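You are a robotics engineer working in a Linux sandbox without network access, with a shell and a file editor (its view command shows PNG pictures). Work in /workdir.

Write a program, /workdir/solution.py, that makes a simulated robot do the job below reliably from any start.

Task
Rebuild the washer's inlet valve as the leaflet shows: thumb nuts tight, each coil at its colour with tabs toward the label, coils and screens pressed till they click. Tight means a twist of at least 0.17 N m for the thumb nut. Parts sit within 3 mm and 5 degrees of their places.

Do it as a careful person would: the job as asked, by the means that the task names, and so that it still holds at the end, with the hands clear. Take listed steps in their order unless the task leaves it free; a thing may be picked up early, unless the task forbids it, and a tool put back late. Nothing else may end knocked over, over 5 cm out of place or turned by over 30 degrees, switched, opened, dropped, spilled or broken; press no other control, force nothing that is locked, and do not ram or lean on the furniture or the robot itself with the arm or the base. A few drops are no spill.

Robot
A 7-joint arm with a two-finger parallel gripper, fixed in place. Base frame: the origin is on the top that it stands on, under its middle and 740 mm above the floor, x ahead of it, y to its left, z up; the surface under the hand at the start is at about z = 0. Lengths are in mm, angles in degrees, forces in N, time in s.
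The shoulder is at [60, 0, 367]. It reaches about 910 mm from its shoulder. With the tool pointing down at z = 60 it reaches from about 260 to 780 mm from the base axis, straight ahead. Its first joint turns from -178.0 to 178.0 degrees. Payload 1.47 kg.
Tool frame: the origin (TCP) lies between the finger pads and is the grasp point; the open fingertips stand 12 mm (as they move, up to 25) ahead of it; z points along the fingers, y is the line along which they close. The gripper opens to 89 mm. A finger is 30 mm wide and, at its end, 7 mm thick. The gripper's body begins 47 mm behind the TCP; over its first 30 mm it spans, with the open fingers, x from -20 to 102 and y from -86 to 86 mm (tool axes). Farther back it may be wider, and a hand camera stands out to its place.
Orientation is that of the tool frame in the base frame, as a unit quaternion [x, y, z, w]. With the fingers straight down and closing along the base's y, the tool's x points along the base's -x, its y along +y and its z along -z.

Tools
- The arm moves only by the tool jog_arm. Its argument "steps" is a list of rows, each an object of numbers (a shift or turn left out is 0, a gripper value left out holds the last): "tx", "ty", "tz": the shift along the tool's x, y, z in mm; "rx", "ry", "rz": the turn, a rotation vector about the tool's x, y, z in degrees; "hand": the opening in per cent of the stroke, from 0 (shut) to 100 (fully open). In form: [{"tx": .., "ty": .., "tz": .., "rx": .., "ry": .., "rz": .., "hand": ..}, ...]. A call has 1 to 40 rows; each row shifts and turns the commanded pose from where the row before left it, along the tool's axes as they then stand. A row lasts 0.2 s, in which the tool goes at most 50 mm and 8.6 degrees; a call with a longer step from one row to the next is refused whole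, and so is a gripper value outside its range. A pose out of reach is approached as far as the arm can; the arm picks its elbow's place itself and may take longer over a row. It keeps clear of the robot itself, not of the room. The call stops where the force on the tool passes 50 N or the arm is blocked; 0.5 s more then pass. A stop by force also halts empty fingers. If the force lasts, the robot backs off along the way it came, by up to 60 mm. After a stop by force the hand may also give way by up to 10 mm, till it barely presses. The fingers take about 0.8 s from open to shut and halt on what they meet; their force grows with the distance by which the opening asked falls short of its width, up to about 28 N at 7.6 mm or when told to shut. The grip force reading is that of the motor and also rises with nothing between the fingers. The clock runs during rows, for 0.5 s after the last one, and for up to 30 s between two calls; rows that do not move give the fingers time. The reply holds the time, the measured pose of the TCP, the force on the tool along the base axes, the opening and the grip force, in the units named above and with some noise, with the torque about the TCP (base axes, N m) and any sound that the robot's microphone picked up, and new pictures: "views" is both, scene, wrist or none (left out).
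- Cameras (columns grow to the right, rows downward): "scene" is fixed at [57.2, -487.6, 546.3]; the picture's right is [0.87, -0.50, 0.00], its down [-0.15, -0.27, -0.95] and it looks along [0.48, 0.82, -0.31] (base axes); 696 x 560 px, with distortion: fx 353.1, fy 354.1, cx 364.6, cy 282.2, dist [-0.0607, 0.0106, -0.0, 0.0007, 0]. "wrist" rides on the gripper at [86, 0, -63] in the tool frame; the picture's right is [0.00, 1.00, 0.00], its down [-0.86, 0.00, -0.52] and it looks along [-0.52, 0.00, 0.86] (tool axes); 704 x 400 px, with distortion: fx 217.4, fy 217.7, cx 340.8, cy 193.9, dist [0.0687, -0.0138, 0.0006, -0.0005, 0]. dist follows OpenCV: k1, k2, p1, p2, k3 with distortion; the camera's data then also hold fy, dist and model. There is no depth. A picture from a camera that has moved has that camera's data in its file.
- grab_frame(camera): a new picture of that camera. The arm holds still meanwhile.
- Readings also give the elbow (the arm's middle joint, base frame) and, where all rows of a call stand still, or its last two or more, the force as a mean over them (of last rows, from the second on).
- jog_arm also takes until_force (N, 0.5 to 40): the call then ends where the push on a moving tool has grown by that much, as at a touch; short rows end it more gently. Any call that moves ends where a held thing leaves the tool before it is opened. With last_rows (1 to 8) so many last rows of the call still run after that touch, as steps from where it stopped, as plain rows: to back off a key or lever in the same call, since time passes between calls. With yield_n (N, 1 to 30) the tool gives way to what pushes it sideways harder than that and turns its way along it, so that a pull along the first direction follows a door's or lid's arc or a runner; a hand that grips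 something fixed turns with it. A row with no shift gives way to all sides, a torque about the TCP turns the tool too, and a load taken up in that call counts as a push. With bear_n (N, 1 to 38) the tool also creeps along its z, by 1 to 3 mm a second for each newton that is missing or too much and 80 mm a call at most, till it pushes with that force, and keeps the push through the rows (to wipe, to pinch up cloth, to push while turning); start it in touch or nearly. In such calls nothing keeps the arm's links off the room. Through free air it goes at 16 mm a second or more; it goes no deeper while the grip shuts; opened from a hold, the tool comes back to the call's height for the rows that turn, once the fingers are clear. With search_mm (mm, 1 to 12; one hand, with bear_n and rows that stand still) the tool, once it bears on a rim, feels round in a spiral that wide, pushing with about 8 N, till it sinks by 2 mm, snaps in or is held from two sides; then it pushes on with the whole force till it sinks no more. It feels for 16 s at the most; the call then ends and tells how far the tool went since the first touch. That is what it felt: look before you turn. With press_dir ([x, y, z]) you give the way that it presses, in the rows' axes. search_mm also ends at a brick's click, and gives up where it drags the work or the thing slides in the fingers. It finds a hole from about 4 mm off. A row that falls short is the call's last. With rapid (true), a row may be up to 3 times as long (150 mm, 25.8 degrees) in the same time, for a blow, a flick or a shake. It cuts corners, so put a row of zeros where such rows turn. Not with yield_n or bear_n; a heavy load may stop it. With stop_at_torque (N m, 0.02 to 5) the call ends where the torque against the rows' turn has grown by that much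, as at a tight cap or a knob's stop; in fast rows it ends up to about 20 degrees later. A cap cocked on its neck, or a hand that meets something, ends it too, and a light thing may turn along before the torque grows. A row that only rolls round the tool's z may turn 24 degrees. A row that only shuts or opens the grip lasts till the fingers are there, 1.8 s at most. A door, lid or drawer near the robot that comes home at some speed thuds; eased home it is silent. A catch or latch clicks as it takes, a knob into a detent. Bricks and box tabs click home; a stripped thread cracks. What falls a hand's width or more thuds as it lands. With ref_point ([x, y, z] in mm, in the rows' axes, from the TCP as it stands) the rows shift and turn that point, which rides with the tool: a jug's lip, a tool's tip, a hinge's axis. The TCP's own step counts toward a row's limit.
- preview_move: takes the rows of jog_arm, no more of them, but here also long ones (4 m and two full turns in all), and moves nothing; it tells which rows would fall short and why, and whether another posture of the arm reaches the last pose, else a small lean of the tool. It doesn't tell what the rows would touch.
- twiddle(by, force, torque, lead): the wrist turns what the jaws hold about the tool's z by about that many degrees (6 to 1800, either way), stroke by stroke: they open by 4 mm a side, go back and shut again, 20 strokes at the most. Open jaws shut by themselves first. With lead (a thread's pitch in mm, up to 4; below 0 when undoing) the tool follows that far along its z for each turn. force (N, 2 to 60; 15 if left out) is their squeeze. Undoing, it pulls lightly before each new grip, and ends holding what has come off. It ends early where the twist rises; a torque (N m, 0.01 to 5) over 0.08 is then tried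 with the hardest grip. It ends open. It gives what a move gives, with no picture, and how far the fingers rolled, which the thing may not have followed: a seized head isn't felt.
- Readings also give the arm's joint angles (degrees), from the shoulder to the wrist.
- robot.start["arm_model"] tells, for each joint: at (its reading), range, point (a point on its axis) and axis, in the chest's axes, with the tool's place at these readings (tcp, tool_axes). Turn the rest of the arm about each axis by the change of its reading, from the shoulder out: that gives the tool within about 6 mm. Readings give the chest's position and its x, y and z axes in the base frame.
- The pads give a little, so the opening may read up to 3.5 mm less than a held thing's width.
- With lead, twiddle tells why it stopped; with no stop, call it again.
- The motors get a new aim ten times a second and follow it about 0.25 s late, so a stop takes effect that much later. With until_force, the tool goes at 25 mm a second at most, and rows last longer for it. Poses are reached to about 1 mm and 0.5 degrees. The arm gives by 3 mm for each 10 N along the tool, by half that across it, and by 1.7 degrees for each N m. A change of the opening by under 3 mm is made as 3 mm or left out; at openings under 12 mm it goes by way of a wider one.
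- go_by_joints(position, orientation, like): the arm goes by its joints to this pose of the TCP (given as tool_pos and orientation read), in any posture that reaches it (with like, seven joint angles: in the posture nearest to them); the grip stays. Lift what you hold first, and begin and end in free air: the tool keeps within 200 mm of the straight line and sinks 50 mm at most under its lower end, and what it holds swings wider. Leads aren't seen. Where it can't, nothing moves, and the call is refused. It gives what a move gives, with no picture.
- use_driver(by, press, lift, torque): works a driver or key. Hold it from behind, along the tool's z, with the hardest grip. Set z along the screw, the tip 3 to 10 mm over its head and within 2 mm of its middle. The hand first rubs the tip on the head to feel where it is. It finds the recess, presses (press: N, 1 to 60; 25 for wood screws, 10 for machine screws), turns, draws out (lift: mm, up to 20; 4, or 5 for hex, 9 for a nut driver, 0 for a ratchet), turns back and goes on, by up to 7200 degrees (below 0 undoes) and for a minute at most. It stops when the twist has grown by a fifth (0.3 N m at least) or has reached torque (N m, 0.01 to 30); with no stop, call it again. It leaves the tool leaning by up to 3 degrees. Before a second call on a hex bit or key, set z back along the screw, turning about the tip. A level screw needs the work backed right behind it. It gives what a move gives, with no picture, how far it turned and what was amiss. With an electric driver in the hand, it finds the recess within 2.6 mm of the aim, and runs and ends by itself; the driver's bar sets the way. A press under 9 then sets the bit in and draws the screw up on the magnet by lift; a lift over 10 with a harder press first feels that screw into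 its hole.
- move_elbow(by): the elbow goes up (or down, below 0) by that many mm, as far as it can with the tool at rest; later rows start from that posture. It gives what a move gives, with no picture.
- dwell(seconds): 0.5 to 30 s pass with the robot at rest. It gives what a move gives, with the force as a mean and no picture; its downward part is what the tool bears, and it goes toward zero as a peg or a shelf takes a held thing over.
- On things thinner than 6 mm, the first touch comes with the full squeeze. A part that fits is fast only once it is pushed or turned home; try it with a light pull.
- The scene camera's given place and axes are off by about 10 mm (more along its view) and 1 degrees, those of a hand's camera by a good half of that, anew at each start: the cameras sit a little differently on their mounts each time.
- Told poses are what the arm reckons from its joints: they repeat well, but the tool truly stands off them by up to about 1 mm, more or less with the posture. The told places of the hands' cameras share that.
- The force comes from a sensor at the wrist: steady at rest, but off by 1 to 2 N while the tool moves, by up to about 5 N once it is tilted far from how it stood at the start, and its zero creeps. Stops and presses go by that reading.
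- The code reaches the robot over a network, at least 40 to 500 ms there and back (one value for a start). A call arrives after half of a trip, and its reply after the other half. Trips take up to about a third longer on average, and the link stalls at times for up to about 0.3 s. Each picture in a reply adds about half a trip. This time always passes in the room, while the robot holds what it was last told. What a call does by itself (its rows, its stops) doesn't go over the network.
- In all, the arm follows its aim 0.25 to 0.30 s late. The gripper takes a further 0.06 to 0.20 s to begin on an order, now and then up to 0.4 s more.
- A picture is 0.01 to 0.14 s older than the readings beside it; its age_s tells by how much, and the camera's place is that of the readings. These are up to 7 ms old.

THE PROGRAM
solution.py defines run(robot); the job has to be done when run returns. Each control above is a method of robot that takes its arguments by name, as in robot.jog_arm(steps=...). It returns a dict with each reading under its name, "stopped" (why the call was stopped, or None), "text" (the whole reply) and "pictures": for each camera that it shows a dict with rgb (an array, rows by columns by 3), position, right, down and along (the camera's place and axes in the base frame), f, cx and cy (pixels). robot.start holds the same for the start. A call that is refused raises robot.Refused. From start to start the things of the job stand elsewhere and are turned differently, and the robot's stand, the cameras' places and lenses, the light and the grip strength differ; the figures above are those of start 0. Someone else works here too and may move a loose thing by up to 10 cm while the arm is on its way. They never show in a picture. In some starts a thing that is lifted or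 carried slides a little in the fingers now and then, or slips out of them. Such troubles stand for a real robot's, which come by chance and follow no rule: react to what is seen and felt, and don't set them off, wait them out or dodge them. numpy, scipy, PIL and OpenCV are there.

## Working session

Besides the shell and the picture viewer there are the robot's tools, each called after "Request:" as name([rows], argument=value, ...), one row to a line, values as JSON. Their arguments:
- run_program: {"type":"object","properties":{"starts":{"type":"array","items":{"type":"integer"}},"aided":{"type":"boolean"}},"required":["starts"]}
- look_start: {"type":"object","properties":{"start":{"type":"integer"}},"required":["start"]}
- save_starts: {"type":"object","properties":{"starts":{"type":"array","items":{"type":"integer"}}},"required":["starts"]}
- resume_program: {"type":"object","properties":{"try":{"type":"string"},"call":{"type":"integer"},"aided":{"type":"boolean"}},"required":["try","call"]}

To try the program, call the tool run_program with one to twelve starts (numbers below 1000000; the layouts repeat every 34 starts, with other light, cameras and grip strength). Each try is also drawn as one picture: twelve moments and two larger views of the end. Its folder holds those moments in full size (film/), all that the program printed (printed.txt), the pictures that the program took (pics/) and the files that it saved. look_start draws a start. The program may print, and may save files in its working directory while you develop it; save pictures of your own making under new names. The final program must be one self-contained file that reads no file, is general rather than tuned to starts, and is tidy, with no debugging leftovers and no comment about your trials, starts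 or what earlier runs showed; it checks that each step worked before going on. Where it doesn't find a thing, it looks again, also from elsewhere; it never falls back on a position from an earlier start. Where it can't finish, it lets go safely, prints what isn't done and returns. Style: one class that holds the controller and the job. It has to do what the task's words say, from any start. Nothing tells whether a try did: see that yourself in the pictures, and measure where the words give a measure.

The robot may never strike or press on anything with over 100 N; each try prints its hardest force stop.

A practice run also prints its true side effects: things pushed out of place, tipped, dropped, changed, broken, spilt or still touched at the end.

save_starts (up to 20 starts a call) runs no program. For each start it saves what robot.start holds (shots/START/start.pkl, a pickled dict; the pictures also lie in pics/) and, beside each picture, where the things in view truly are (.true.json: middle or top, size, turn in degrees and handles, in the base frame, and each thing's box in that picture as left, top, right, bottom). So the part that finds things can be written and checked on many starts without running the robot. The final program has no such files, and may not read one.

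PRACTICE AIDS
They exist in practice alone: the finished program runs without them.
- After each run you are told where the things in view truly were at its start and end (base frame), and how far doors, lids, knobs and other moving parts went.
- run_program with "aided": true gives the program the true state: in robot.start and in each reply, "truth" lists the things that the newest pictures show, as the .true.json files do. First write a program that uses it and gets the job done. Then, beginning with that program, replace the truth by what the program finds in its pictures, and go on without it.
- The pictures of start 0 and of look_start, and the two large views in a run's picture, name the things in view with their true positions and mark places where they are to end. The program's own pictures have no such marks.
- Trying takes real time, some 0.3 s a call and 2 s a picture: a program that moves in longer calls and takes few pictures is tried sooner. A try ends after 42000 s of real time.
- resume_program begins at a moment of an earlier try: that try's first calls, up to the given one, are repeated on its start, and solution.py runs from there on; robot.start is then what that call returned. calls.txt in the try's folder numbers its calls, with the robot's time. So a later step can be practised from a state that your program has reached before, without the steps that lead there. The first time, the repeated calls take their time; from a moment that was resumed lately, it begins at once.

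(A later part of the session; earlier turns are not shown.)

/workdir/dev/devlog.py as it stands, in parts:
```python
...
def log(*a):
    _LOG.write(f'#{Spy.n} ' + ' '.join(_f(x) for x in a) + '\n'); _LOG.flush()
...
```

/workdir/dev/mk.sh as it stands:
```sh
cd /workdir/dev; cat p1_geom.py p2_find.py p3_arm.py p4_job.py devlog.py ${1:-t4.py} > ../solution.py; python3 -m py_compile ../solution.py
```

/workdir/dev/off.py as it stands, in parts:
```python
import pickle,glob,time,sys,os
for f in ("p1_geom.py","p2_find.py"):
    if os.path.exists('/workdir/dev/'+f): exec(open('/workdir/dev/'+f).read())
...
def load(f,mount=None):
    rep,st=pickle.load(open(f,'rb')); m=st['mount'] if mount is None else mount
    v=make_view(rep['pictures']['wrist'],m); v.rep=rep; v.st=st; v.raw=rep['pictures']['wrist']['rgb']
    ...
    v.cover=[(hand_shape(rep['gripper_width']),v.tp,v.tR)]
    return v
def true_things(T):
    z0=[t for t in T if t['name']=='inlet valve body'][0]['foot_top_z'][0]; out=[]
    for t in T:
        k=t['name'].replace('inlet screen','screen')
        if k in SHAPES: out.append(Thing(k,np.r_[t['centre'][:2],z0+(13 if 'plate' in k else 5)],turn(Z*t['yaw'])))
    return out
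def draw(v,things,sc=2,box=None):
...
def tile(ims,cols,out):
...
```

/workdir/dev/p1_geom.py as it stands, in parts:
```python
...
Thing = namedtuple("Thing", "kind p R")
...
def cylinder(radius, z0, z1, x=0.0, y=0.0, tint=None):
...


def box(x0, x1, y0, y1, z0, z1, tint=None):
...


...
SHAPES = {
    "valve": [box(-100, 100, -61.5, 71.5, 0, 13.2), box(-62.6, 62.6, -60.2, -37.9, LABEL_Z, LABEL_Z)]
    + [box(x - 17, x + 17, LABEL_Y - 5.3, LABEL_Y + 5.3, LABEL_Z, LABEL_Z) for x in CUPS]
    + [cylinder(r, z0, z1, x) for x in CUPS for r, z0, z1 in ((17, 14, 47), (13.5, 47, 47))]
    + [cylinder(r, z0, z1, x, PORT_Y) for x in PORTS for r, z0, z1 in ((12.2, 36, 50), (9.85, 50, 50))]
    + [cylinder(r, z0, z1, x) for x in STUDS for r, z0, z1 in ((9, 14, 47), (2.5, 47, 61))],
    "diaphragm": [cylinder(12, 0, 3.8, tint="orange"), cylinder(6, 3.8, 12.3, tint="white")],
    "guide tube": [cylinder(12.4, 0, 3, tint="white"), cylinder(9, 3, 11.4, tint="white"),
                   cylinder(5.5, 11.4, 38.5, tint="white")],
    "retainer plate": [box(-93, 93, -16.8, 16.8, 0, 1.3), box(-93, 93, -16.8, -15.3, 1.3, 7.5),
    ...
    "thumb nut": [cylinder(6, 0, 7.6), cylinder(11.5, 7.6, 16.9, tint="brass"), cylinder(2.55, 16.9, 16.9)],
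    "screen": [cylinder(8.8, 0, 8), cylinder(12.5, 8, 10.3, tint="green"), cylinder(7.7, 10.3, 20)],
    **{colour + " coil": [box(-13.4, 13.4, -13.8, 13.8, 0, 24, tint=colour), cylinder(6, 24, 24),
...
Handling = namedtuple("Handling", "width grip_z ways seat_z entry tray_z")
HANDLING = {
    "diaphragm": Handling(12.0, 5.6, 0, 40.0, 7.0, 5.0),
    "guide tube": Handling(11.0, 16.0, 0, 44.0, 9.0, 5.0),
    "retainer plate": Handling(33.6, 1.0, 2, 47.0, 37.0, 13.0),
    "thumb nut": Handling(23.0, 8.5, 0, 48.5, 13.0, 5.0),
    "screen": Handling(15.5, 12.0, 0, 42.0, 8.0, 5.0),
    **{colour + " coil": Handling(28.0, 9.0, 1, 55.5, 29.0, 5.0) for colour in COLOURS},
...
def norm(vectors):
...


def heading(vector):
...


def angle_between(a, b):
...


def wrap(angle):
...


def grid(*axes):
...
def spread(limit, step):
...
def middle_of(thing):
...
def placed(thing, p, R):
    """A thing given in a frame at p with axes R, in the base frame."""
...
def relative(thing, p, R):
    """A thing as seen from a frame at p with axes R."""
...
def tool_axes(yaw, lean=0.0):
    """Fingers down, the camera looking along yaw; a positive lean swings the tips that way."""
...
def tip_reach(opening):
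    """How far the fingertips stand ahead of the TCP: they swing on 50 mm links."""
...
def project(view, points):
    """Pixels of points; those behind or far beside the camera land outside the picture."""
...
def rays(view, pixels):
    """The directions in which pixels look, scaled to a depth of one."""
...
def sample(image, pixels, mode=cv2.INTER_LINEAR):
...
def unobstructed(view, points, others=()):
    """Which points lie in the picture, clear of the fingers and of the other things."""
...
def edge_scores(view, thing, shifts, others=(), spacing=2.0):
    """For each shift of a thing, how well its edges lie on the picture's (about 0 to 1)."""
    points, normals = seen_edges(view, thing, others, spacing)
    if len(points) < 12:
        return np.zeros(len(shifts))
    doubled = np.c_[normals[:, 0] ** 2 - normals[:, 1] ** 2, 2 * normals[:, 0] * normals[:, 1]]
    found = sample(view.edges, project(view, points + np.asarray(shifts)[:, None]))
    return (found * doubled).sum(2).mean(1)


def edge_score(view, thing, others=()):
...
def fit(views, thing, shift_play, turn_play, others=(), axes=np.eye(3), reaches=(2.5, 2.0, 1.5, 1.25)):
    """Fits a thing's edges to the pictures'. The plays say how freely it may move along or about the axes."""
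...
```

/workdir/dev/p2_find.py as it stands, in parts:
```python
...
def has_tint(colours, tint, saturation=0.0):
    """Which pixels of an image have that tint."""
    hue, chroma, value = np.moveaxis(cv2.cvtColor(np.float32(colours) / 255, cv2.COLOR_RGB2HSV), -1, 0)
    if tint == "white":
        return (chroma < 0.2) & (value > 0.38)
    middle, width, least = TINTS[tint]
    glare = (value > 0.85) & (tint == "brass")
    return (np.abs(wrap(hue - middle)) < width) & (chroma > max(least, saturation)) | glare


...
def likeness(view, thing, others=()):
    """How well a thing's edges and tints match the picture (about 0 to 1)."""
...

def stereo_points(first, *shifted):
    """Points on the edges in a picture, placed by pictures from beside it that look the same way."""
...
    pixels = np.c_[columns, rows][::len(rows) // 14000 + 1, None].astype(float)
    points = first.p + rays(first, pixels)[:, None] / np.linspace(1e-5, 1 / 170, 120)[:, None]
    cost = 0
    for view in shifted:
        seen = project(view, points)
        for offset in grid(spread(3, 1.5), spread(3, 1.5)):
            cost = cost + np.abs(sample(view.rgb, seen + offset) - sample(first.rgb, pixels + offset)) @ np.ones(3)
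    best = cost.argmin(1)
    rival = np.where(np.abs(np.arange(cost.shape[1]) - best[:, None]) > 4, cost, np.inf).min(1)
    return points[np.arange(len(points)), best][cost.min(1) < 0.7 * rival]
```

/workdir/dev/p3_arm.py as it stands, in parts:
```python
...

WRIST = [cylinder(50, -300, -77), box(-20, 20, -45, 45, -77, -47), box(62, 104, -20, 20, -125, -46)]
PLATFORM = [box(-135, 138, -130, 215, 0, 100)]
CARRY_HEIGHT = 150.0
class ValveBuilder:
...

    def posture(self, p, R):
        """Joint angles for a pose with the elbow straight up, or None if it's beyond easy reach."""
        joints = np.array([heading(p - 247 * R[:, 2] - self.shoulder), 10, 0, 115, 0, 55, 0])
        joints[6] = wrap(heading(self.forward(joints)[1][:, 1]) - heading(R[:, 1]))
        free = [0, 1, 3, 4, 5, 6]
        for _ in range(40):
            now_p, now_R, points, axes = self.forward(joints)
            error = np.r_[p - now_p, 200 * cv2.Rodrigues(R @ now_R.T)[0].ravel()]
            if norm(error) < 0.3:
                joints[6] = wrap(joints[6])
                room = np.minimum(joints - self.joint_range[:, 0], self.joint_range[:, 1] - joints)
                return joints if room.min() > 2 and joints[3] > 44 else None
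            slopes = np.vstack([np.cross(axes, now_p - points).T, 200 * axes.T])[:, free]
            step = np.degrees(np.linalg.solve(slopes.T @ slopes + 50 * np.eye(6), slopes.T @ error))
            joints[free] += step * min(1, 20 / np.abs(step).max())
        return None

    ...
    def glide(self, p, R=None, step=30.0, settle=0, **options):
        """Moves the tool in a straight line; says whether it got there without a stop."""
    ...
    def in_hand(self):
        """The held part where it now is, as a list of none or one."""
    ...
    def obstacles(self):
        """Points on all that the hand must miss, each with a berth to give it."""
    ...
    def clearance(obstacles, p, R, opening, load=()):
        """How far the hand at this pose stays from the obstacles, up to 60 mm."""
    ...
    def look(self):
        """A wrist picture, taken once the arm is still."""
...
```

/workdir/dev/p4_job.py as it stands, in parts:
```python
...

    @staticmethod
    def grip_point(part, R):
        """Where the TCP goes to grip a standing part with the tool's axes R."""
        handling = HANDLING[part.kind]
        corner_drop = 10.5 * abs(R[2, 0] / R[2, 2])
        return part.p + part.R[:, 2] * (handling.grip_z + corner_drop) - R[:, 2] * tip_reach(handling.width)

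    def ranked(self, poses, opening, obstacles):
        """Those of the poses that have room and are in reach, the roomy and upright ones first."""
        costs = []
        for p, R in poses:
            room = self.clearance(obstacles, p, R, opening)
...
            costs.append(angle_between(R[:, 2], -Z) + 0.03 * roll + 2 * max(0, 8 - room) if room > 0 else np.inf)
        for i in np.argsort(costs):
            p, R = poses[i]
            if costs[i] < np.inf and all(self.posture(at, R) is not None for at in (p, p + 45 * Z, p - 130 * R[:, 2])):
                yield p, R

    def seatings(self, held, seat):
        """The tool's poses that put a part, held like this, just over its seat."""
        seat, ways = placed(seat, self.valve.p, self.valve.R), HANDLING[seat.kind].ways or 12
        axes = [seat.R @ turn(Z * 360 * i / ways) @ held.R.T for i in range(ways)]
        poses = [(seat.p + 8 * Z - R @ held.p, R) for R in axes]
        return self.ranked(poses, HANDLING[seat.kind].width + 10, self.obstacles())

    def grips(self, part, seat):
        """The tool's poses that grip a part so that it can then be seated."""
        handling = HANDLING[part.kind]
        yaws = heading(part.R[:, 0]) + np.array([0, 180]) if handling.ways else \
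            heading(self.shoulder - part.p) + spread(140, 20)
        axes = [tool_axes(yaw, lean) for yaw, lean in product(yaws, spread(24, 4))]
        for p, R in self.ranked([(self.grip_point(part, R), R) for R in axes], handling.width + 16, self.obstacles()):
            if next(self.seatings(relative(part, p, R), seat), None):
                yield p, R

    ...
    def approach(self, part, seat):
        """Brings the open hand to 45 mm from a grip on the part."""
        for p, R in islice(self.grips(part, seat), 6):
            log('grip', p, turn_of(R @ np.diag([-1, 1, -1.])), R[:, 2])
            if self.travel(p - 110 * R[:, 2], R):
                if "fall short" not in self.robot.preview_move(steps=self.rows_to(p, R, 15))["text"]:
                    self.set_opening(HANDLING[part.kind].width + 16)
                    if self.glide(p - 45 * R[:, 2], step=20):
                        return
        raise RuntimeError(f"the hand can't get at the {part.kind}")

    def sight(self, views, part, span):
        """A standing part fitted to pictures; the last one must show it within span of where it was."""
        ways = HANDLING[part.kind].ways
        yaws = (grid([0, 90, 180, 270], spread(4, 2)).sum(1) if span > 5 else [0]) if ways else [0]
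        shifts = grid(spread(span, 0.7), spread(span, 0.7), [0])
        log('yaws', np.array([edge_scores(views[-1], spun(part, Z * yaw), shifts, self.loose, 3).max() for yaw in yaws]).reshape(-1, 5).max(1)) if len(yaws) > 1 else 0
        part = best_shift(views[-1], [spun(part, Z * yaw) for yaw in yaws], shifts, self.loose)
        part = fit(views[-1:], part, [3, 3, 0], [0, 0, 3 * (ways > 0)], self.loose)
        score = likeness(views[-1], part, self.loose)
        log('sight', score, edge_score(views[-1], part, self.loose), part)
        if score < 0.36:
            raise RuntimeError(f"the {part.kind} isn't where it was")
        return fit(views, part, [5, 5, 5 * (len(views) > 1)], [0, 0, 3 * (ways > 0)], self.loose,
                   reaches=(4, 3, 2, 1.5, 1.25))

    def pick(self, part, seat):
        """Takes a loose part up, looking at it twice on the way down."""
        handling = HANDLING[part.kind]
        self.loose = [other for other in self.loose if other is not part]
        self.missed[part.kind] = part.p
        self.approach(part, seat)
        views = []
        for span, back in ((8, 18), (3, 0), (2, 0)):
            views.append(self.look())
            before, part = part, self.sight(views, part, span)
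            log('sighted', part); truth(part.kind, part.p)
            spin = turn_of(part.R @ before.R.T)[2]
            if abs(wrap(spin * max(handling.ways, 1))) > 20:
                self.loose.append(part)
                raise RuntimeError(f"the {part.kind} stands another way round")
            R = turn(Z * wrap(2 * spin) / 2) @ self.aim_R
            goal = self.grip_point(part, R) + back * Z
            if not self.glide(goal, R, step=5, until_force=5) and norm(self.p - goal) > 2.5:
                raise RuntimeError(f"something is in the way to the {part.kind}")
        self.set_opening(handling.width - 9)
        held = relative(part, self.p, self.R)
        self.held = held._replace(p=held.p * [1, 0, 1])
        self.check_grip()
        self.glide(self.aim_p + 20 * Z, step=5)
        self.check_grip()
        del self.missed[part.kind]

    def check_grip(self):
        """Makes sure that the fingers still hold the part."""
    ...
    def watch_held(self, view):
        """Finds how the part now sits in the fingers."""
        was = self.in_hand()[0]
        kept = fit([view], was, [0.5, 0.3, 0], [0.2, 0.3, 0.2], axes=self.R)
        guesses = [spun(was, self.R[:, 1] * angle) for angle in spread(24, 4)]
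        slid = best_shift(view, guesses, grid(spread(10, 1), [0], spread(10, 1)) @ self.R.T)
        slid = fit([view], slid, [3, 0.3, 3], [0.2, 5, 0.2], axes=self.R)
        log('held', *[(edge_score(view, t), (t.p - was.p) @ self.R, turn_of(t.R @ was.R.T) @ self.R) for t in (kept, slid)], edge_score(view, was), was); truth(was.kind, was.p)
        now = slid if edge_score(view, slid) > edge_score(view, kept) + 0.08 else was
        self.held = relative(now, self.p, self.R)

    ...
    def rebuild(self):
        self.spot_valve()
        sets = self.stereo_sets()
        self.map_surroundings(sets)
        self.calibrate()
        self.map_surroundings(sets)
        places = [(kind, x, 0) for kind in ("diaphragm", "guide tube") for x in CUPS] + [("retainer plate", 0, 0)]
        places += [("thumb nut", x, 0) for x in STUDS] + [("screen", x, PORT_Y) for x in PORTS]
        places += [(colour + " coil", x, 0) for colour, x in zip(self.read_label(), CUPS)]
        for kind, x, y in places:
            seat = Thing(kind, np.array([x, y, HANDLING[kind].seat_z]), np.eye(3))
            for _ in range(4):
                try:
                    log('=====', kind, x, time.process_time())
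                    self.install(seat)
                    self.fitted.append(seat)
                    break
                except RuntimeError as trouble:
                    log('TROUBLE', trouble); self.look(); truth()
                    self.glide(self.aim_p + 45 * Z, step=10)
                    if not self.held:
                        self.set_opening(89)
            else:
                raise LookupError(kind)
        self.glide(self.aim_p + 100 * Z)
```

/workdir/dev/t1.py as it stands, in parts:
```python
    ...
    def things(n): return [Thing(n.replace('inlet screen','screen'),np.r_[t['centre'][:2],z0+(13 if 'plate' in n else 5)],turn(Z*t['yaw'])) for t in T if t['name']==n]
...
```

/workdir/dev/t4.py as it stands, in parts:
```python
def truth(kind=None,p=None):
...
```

```bash
cd /workdir/dev && cat >> off.py <<'E'
def held_of(v):
    return placed(Thing(*v.st['held']),v.tp,v.tR)
def crop(v,things,sc=4,half=40,over=True):
    u=project(v,middle_of(things[0])[None])[0]
    return draw(v,things if over else [],sc,np.r_[u-half,u+half])
E
cat > /tmp/a.py <<'E'
exec(open('/workdir/dev/off.py').read())
ims=[]
for s,n in ((56,76),(56,146),(64,None),(37,None)):
    fs=[f'/workdir/runs/011_start{s}/v{n:04d}.pkl'] if n else sorted(glob.glob(f'/workdir/runs/011_start{s}/v*.pkl'))
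    for f in fs:
        st=pickle.load(open(f,'rb'))[1]
        if n or (st['held'] and st['held'][0]=='guide tube'):
            v=load(f); t=held_of(v); ims+=[crop(v,[t],4,44,False),crop(v,[t],4,44)]; break
tile(ims,4,'/tmp/m.png')
E
python3 /tmp/a.py; cd ../runs; for s in 45 46 48 37; do echo == $s; grep -B5 -E "TROUBLE.*(where it was|get at)" 011_start$s/log.txt | cut -c1-130 | head -12; done;  grep -B14 -E "TROUBLE.*tube doesn" 011_start64/log.txt | grep "^#" | cut -c1-130;  sed -n '/^#20[0-9]/,/^#227/p' 011_start64/log.txt | cut -c1-210 | grep -E "^#" | tail -22
```

```text
== 45
#91       TRUE diaphragm [190.0, 285.0, 4.0] y13.0 t0 [-3.0, 10.0]
#93 sight 0.63 0.75 <diaphragm [190.56 285.74 -2.53] z[0.00 0.00 1.00] yaw-0.0>
#93 sighted <diaphragm [190.43 285.36 -2.79] z[-0.00 0.00 1.00] yaw-0.0>
#93       TRUE diaphragm [190.0, 285.0, 4.0] y13.0 t0 [-3.0, 10.0]
#95 sight 0.29 0.55 <diaphragm [190.44 285.41 -2.79] z[-0.00 0.00 1.00] yaw-0.0>
#95 TROUBLE the diaphragm isn't where it was
--
#98 grip [137.63 272.55 27.91] [0.00 0.00 -85.90] [0.00 0.00 -1.00]
#105 sight 0.82 0.82 <diaphragm [136.80 273.00 -2.53] z[0.00 0.00 1.00] yaw0.0>
#105 sighted <diaphragm [136.80 273.00 -2.53] z[0.00 0.00 1.00] yaw0.0>
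#105       TRUE diaphragm [137.0, 272.0, 4.0] y13.0 t0 [-3.0, 10.0]
#107 sight 0.26 0.50 <diaphragm [137.07 272.85 -2.53] z[0.00 0.00 1.00] yaw0.0>
== 46
#83 grip [217.63 147.94 32.23] [-0.00 -0.00 -156.80] [0.00 0.00 -1.00]
#83 grip [217.63 147.94 32.23] [-0.00 -0.00 -116.80] [0.00 0.00 -1.00]
#83 grip [217.63 147.94 32.23] [-0.00 -0.00 -176.80] [0.00 0.00 -1.00]
#83 grip [217.63 147.94 32.23] [-0.00 -0.00 -96.80] [0.00 0.00 -1.00]
#83 grip [217.63 147.94 32.23] [0.00 0.00 -76.80] [0.00 0.00 -1.00]
#83 TROUBLE the hand can't get at the diaphragm
--
#93       TRUE diaphragm [162.0, 143.0, 8.0] y5.0 t0 [2.0, 15.0]
#95 sight 0.80 0.80 <diaphragm [162.96 142.57 1.79] z[0.00 0.00 1.00] yaw-0.0>
#95 sighted <diaphragm [164.01 143.04 2.79] z[0.00 0.00 1.00] yaw-0.0>
#95       TRUE diaphragm [162.0, 143.0, 8.0] y5.0 t0 [2.0, 15.0]
#97 sight 0.33 0.63 <diaphragm [164.77 143.38 2.79] z[0.00 0.00 1.00] yaw-0.0>
== 48
#116       TRUE diaphragm [155.0, 127.0, 8.0] y7.0 t0 [1.0, 14.0]
#118 sight 0.82 0.82 <diaphragm [154.24 127.29 0.84] z[0.00 0.00 1.00] yaw-0.0>
#118 sighted <diaphragm [155.09 127.39 1.34] z[0.00 0.00 1.00] yaw-0.0>
#118       TRUE diaphragm [155.0, 127.0, 8.0] y7.0 t0 [1.0, 14.0]
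#120 sight 0.27 0.51 <diaphragm [155.37 127.31 1.34] z[0.00 0.00 1.00] yaw0.0>
#120 TROUBLE the diaphragm isn't where it was
--
#134       TRUE diaphragm [155.0, 127.0, 8.0] y7.0 t0 [1.0, 14.0]
#136 sight 0.81 0.81 <diaphragm [154.97 127.20 0.84] z[0.00 0.00 1.00] yaw-0.0>
#136 sighted <diaphragm [155.37 127.20 1.09] z[0.00 0.00 1.00] yaw-0.0>
#136       TRUE diaphragm [155.0, 127.0, 8.0] y7.0 t0 [1.0, 14.0]
#138 sight 0.15 0.48 <diaphragm [155.20 127.45 1.09] z[0.00 0.00 1.00] yaw-0.0>
== 37
#203       TRUE guide tube [520.0, 497.0, 23.0] y-123.0 t0 [3.0, 43.0]
#205 sight 0.57 0.58 <guide tube [519.86 497.02 2.67] z[0.00 0.00 1.00] yaw-0.0>
#205 sighted <guide tube [519.85 497.07 2.79] z[0.00 0.00 1.00] yaw-0.0>
#205       TRUE guide tube [520.0, 497.0, 23.0] y-123.0 t0 [3.0, 43.0]
#207 sight 0.28 0.46 <guide tube [519.86 496.96 2.79] z[0.00 0.00 1.00] yaw-0.0>
#207 TROUBLE the guide tube isn't where it was
--
#216       TRUE guide tube [550.0, 543.0, 23.0] y-123.0 t0 [3.0, 43.0]
#218 sight 0.57 0.57 <guide tube [549.73 543.39 2.67] z[0.00 0.00 1.00] yaw-0.0>
#218 sighted <guide tube [549.59 543.06 1.98] z[0.00 0.00 1.00] yaw-0.0>
#218       TRUE guide tube [550.0, 543.0, 23.0] y-123.0 t0 [3.0, 43.0]
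#220 sight 0.22 0.44 <guide tube [549.37 542.85 1.98] z[0.00 0.00 1.00] yaw-0.0>
#227 search time_s: 409.5
#227 TROUBLE the guide tube doesn't go in
#207 sighted <guide tube [139.81 774.98 3.47] z[0.00 0.00 1.00] yaw-0.0>
#207       TRUE guide tube [140.0, 775.0, 23.0] y-78.0 t0 [3.0, 43.0]
#209 sight 0.46 0.46 <guide tube [139.99 774.74 3.47] z[0.00 0.00 1.00] yaw-0.0>
#209 sighted <guide tube [139.91 774.99 3.94] z[0.00 0.00 1.00] yaw-0.0>
#209       TRUE guide tube [140.0, 775.0, 23.0] y-78.0 t0 [3.0, 43.0]
#211 sight 0.57 0.57 <guide tube [140.07 774.79 3.94] z[0.00 0.00 1.00] yaw-0.0>
#211 sighted <guide tube [139.97 774.96 4.08] z[0.00 0.00 1.00] yaw-0.0>
#211       TRUE guide tube [140.0, 775.0, 23.0] y-78.0 t0 [3.0, 43.0]
#218 held (0.44, [-0.05 0.00 -0.00], [-0.00 -0.02 -0.00]) (0.57, [15.63 -0.02 1.45], [0.01 24.45 0.00]) 0.45 <guide tube [203.85 534.40 69.31] z[0.00 -0.00 1.00] yaw23.7>
#218       TRUE guide tube [204.0, 534.0, 88.0] y-55.0 t0 [68.0, 108.0]
#218 valve 0.72 [-0.31 0.23 0.00] -0.14
#220 held (-0.07, [0.14 -0.10 0.00], [0.01 -0.01 -0.00]) (0.37, [5.38 0.22 7.99], [0.00 -17.12 -0.00]) -0.08 <guide tube [203.35 534.60 61.33] z[-0.00 -0.00 1.00] yaw25.5>
#220       TRUE guide tube [206.0, 527.0, 82.0] y-52.0 t24 [57.0, 106.0]
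#220 valve 0.66 [0.21 -0.25 -0.00] 0.07
#222 held (0.08, [-0.31 0.03 -0.00], [-0.01 -0.01 -0.00]) (0.43, [-0.19 -0.10 9.43], [0.03 -15.81 0.01]) 0.09 <guide tube [203.58 534.72 60.59] z[-0.00 0.00 1.00] yaw25.8>
#222       TRUE guide tube [211.0, 515.0, 84.0] y-53.0 t8 [63.0, 106.0]
#222 valve 0.64 [-0.15 -0.14 0.00] 0.05
#224 held (0.41, [-0.10 0.05 -0.00], [-0.00 -0.03 -0.00]) (0.61, [-4.50 -0.15 9.25], [-0.00 -7.65 -0.00]) 0.40 <guide tube [203.49 534.21 61.39] z[-0.00 0.00 1.00] yaw26.6>
#224       TRUE guide tube [214.0, 505.0, 87.0] y-52.0 t8 [65.0, 109.0]
#224 valve 0.70 [0.05 0.31 0.00] 0.02
#226 lower 4 [-0.16 0.93 12.53] (-0.10, 0.30, 0.20) None
#227 search time_s: 409.5
```

View /tmp/m.png

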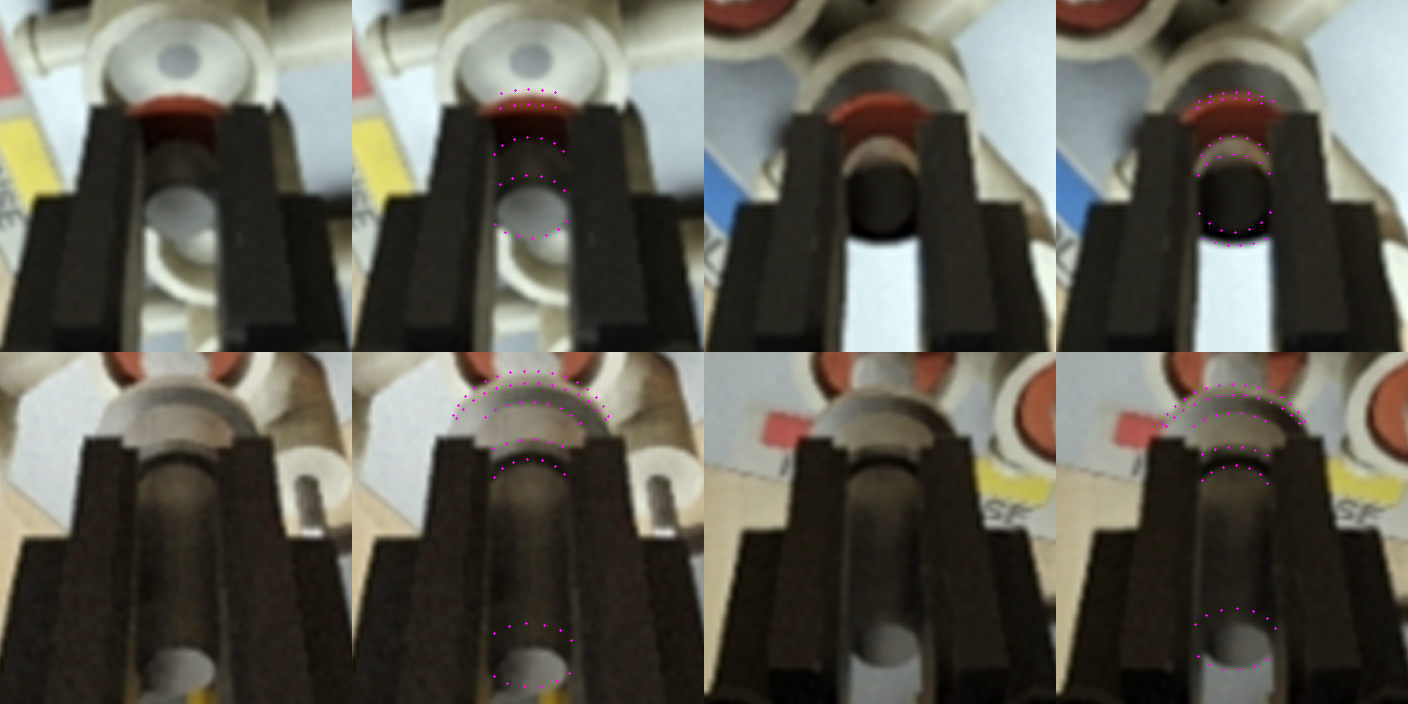

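```bash
cd /workdir/dev && python3 - <<'E'
s=open('p1_geom.py').read()
s=s.replace('''    found = sample(view.edges, project(view, points + np.asarray(shifts)[:, None]))
    return (found * doubled).sum(2).mean(1)
''','''    return np.concatenate([(sample(view.edges, project(view, points + some[:, None])) * doubled).sum(2).mean(1)
                           for some in np.array_split(shifts, len(shifts) // 400 + 1)])
''')
open('p1_geom.py','w').write(s)
s=open('p2_find.py').read()
a=s.index('def stereo_points')
s=s[:a]+'''def stereo_points(first, *shifted):
    """Points on the edges in a picture, placed by pictures from beside it that look the same way."""
    rows, columns = np.nonzero(cv2.Canny(np.uint8(first.rgb), 20, 45))
    found = []
    for pixels in np.array_split(np.c_[columns, rows][::len(rows) // 14000 + 1, None], 20):
        points, cost = first.p + rays(first, pixels)[:, None] / np.linspace(1e-5, 1 / 170, 120)[:, None], 0
        for view in shifted:
            seen = project(view, points)
            for offset in grid(spread(3, 1.5), spread(3, 1.5)):
                cost += np.abs(sample(view.rgb, seen + offset) - sample(first.rgb, pixels + offset)) @ np.ones(3)
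        best = cost.argmin(1)
        rival = np.where(np.abs(np.arange(cost.shape[1]) - best[:, None]) > 4, cost, np.inf).min(1)
        found.append(points[np.arange(len(points)), best][cost.min(1) < 0.7 * rival])
    return np.vstack(found)


'''
open('p2_find.py','w').write(s)
E
cat > /tmp/a.py <<'E'
exec(open('/workdir/dev/off.py').read())
for s in (18,0):
  fs=sorted(glob.glob(f'/workdir/runs/010_start{s}/v*.pkl')); st=pickle.load(open(fs[-1],'rb'))[1]
  vs=[load(f,st['mount']) for f in fs[1:10]]; P=np.vstack([stereo_points(*vs[i:i+3]) for i in (0,3,6)])
  e=P[(P[:,0]>115)&(P[:,0]<165)&(P[:,1]>80)&(P[:,1]<200)&(P[:,2]>50)]; print(np.percentile(e,[10,50,90],axis=0).T[[0,2]].ravel())
  e=P[(P[:,0]>-100)&(P[:,0]<115)&(P[:,1]>200)&(P[:,1]<240)&(P[:,2]>50)]; print(np.percentile(e,[10,50,90],axis=0).T[1:].ravel())
v=load('/workdir/runs/011_start48/v0120.pkl'); w=load('/workdir/runs/011_start56/v0121.pkl')
tile([draw(v,[],1),draw(w,[],1),draw(load('/workdir/runs/011_start48/v0116.pkl'),[],1),draw(load('/workdir/runs/011_start64/v0211.pkl'),[],1)],2,'/tmp/m.png')
print(pickle.load(open('/workdir/shots/0/start.pkl','rb'))['arm_model']['range'])
E
python3 /tmp/a.py
```

```text
[127.27 134.24 140.31  55.67  63.64  72.21]
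[207.28 213.86 217.65  57.18 102.69 111.05]
[129.91 137.48 144.24  55.12  68.19 103.74]
[205.26 215.87 216.77  98.73 108.7  111.49]
[[-175.0, 175.0], [-116.0, 118.0], [-175.0, 175.0], [-3.0, 181.0], [-175.0, 175.0], [-95.0, 178.0], [-175.0, 175.0]]
```

View /tmp/m.png

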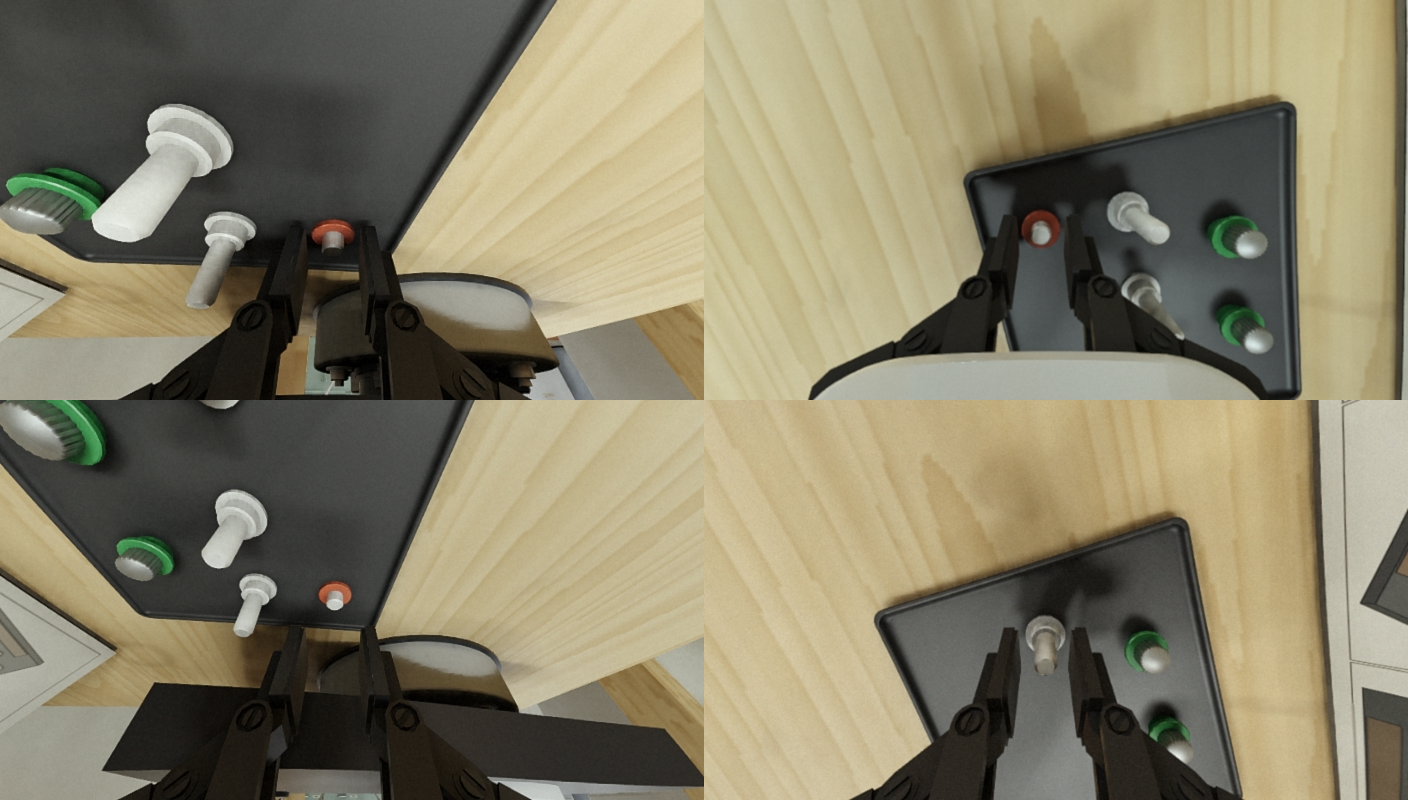

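```bash
cd /workdir/dev && cat > shapefit.py <<'E'
exec(open('/workdir/dev/off.py').read())
import random; random.seed(1)
M={'diaphragm':(lambda p:[cylinder(p[0],p[6],p[1]),cylinder(p[2],p[1],p[3]),cylinder(p[4],p[5],p[5])],[12,3.8,6,12.3,5.3,13,0.2]),
'guide tube':(lambda p:[cylinder(p[0],0,p[1]),cylinder(p[2],p[1],p[3]),cylinder(p[4],p[3],p[5]),cylinder(p[6],p[7],p[7])],[12.4,3,9,11.4,5.5,38.5,4.3,40]),
'screen':(lambda p:[cylinder(p[0],0,p[1]),cylinder(p[2],p[1],p[3]),cylinder(p[4],p[3],p[5])],[8.8,8,12.5,10.3,7.7,20])}
I={k:[] for k in M}
for s in (35,37,41,45,46,48,56,64):
    fs=sorted(glob.glob(f'/workdir/runs/011_start{s}/v*.pkl'))[21:]
    for f in random.sample(fs,min(len(fs),9)):
        v=load(f); z0=v.st['valve'][1][2]
        TT=[Thing(t['name'].replace('inlet ',''),np.r_[t['centre'][:2],z0+5],np.eye(3)) for t in v.rep['truth'] if t['name'].replace('inlet ','') in M and t['foot_top_z'][0]<z0+8]
        for t in TT:
            if norm(t.p-v.p)<200 and angle_between(v.R[:,2],(t.p-v.p)/norm(t.p-v.p))<35 and unobstructed(v,t.p+grid([-8,8],[-8,8],[0,30]),[u for u in TT if u is not t]).all(): I[t.kind].append((v,t))
for k,(mk,p) in M.items():
    p=np.array(p,float); inst=I[k][:70]
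    for it in range(5):
        SHAPES[k]=mk(p); inst=[(v,fit([v],t,[3,3,.3],[0,0,0])) for v,t in inst]
        def sc(q): SHAPES[k]=mk(q); return np.mean([edge_score(v,t) for v,t in inst])
        s0=sc(p)
        for i in range(len(p)):
            ds=np.array([-.8,-.4,0,.4,.8]); y=[sc(p+d*np.eye(len(p))[i]) for d in ds]; c=np.polyfit(ds,y,2)
            p[i]+=np.clip(-c[1]/2/c[0],-.5,.5) if c[0]<0 else .3*np.sign(c[1])
        print(k,len(inst),'%.3f'%s0,p)
E
time python3 shapefit.py
```

```text
diaphragm 38 0.761 [12.1   3.51  5.88 12.1   5.8  12.5   0.7 ]
diaphragm 38 0.791 [12.12  3.5   5.87 12.1   5.92 12.01  1.2 ]
diaphragm 38 0.799 [12.15  3.51  5.87 12.06  5.9  11.95  1.7 ]
diaphragm 38 0.799 [12.18  3.48  5.87 12.01  5.9  11.91  2.  ]
diaphragm 38 0.800 [12.2   3.42  5.88 11.93  5.91 11.82  2.3 ]
guide tube 60 0.688 [12.42  2.92  9.   11.13  5.36 38.74  3.98 40.12]
guide tube 60 0.700 [12.43  2.84  9.   11.01  5.3  38.72  3.95 40.1 ]
guide tube 60 0.700 [12.44  2.76  9.   10.93  5.29 38.69  3.96 40.07]
guide tube 60 0.701 [12.46  2.72  9.01 10.85  5.29 38.65  3.96 40.02]
guide tube 60 0.701 [12.47  2.66  9.02 10.8   5.29 38.61  3.96 39.98]
screen 11 0.624 [ 8.3   8.5  12.38 10.29  7.63 19.91]
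screen 11 0.631 [ 8.    9.   12.41 10.4   7.62 19.88]
screen 11 0.632 [ 7.5   9.   12.4  10.39  7.62 19.88]
screen 11 0.634 [ 7.    9.02 12.41 10.37  7.63 19.87]
screen 11 0.633 [ 6.7   9.02 12.4  10.38  7.63 19.86]
real	0m24.416s
user	0m24.309s
sys	0m0.143s
```

```bash
cd /workdir/dev && python3 - <<'E'
s=open('p1_geom.py').read()
s=s.replace('[cylinder(12, 0, 3.8, tint="orange"), cylinder(6, 3.8, 12.3, tint="white")]','[cylinder(12.1, 0.5, 3.5, tint="orange"), cylinder(5.9, 3.5, 12, tint="white")]')
s=s.replace('''cylinder(9, 3, 11.4, tint="white"),
                   cylinder(5.5, 11.4, 38.5, tint="white")]''','''cylinder(9, 3, 11, tint="white"),
                   cylinder(5.4, 11, 38.7, tint="white"), cylinder(4, 40, 40)]''')
s=s.replace('[cylinder(8.8, 0, 8), cylinder(12.5, 8, 10.3, tint="green"), cylinder(7.7, 10.3, 20)]','[cylinder(8.8, 0, 8.4), cylinder(12.4, 8.4, 10.3, tint="green"), cylinder(7.6, 10.3, 19.9)]')
s=s.replace('Handling(12.0, 5.6','Handling(12.0, 4.8').replace('Handling(15.5, 12.0','Handling(15.5, 11.7')
open('p1_geom.py','w').write(s)
s=open('p2_find.py').read()
s=s.replace('(chroma < 0.2) & (value > 0.38)','(chroma < 0.24) & (value > 0.33)')
open('p2_find.py','w').write(s)
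s=open('p3_arm.py').read()
s=s.replace('WRIST = [cylinder(50, -300, -77), box(-20, 20, -45, 45, -77, -47)','WRIST = [cylinder(50, -300, -85), box(-20, 20, -45, 45, -85, -47)').replace('box(-135, 138, -130, 215, 0, 100)','box(-135, 135, -130, 215, 60, 109)')
open('p3_arm.py','w').write(s)
s=open('p4_job.py').read()
a=s.index('    @staticmethod\n    def grip_point'); b=s.index('    def seatings')
s=s[:a]+'''    @staticmethod
    def grip_point(part, R, offset=0.0):
        """Where the TCP goes to grip a standing part, offset from the pads' middle toward their low corners."""
        handling, low_side = HANDLING[part.kind], -np.sign(R[2, 0]) * R[:, 0]
        corner_drop = min(9.5, 15 - offset) * abs(R[2, 0] / R[2, 2])
        tips = part.p + part.R[:, 2] * (handling.grip_z + corner_drop) - offset * low_side
        return tips - R[:, 2] * tip_reach(handling.width)

    def ranked(self, poses, opening, obstacles):
        """Those of the poses (p, R, handicap) that have room and are in reach, the roomy and upright ones first."""
        costs = []
        for p, R, handicap in poses:
            room = self.clearance(obstacles, p, R, opening)
            roll = abs(wrap(heading(R[:, 1]) - 90 - heading(self.shoulder - p)))
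            cost = handicap + angle_between(R[:, 2], -Z) + 0.03 * roll + 0.7 * max(0, 10 - room)
            costs.append(cost if room > 0 else np.inf)
        for i in np.argsort(costs):
            p, R, _ = poses[i]
            way = [p - back * R[:, 2] for back in (0, 90, 110, 130)] + [p + 45 * Z]
            if costs[i] < np.inf and all(self.posture(at, R, 4) is not None for at in way):
                yield p, R

'''+s[b:]
s=s.replace('poses = [(seat.p + 8 * Z - R @ held.p, R) for R in axes]','poses = [(seat.p + 8 * Z - R @ held.p, R, 0) for R in axes]')
s=s.replace('''        axes = [tool_axes(yaw, lean) for yaw, lean in product(yaws, spread(24, 4))]
        for p, R in self.ranked([(self.grip_point(part, R), R) for R in axes], handling.width + 16, self.obstacles()):
''','''        offsets = (0, 9) if part.kind in ("diaphragm", "screen") else (0,)
        poses = [(self.grip_point(part, tool_axes(yaw, lean), offset), tool_axes(yaw, lean),
                  (7 - abs(lean)) * offset / 30) for yaw, lean, offset in product(yaws, spread(27, 3), offsets)]
        for p, R in self.ranked(poses, handling.width + 16, self.obstacles()):
''')
s=s.replace('''                        return
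        raise RuntimeError(f"the hand can't''','''                        return relative(part, p, R)
        raise RuntimeError(f"the hand can't''')
s=s.replace('''        self.approach(part, seat)
''','''        grip = self.approach(part, seat)
''').replace('goal = self.grip_point(part, R) + back * Z','goal = part.p - R @ grip.p + back * Z')
s=s.replace("score = likeness(views[-1], part, self.loose)","score = (likeness if len(views) == 1 else edge_score)(views[-1], part, self.loose)").replace('if score < 0.36','if score < 0.33')
s=s.replace('''        self.check_grip()
        self.glide(self.aim_p + 20 * Z, step=5)
''','''        self.check_grip()
        self.look(); log('REF', self.opening, self.in_hand()[0]); truth(part.kind, part.p)
        self.glide(self.aim_p + 20 * Z, step=5)
''')
s=s.replace("edge_score(view, kept) + 0.08","edge_score(view, kept) + 9")
s=s.replace('''                    self.glide(self.aim_p + 45 * Z, step=10)
''','''                    self.glide(self.aim_p + 45 * Z, step=5, until_force=6)
''')
open('p4_job.py','w').write(s)
s=open('p3_arm.py').read()
s=s.replace('def posture(self, p, R):','def posture(self, p, R, margin=1.0):').replace('room.min() > 2 and joints[3] > 44','room.min() > margin and joints[3] > 39 + margin')
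open('p3_arm.py','w').write(s)
E
sh mk.sh; python3 plan_test.py | awk 'NR%3==1 || /U|X|NONE/'
```

```text
0 True 0 0 0 0 0 0 -12^190 0 -12 0 0 -15 0 0 6.4s
3 False 0 0 -6 0 0 -6 0 0 6 0 -3 21 0 9 5.3s
6 True 0 0 -6 0 0 0 9 0 0 0 0 0 0 0 6.1s
9 True 0 0 0 0 0 0 -9 0 -12 0 0 -15 0 0 6.3s
12 True 0 3 15 0 0 6^182 -3 0 -6 0 0 -6 0 0 5.9s
15 False 0 0 -12 0 0 -6 0 0 0 0 0 0 0 0 6.3s
18 True 0 6 18 0 0 21^185 0 0 -3 0 0^185 -6 0 0 5.5s
21 False 0 3 9 0 0 0 0 0 -3 0 0 -9 0 0 5.0s
24 False 0 0 3 0 0 0 -6 0 -9 0 0 -15 0 0 5.5s
27 False 0 0 6 0 0 0 -12^180 0 -12 0 0 -15 0 0 6.5s
30 False 0 -3 -18 0 -6 -18 0 0 0 -3 -18 3 0 0 9.7s
33 False 0 0 -3 0 0 -6 0 0 0 0 -6 3 0 0 5.6s
```

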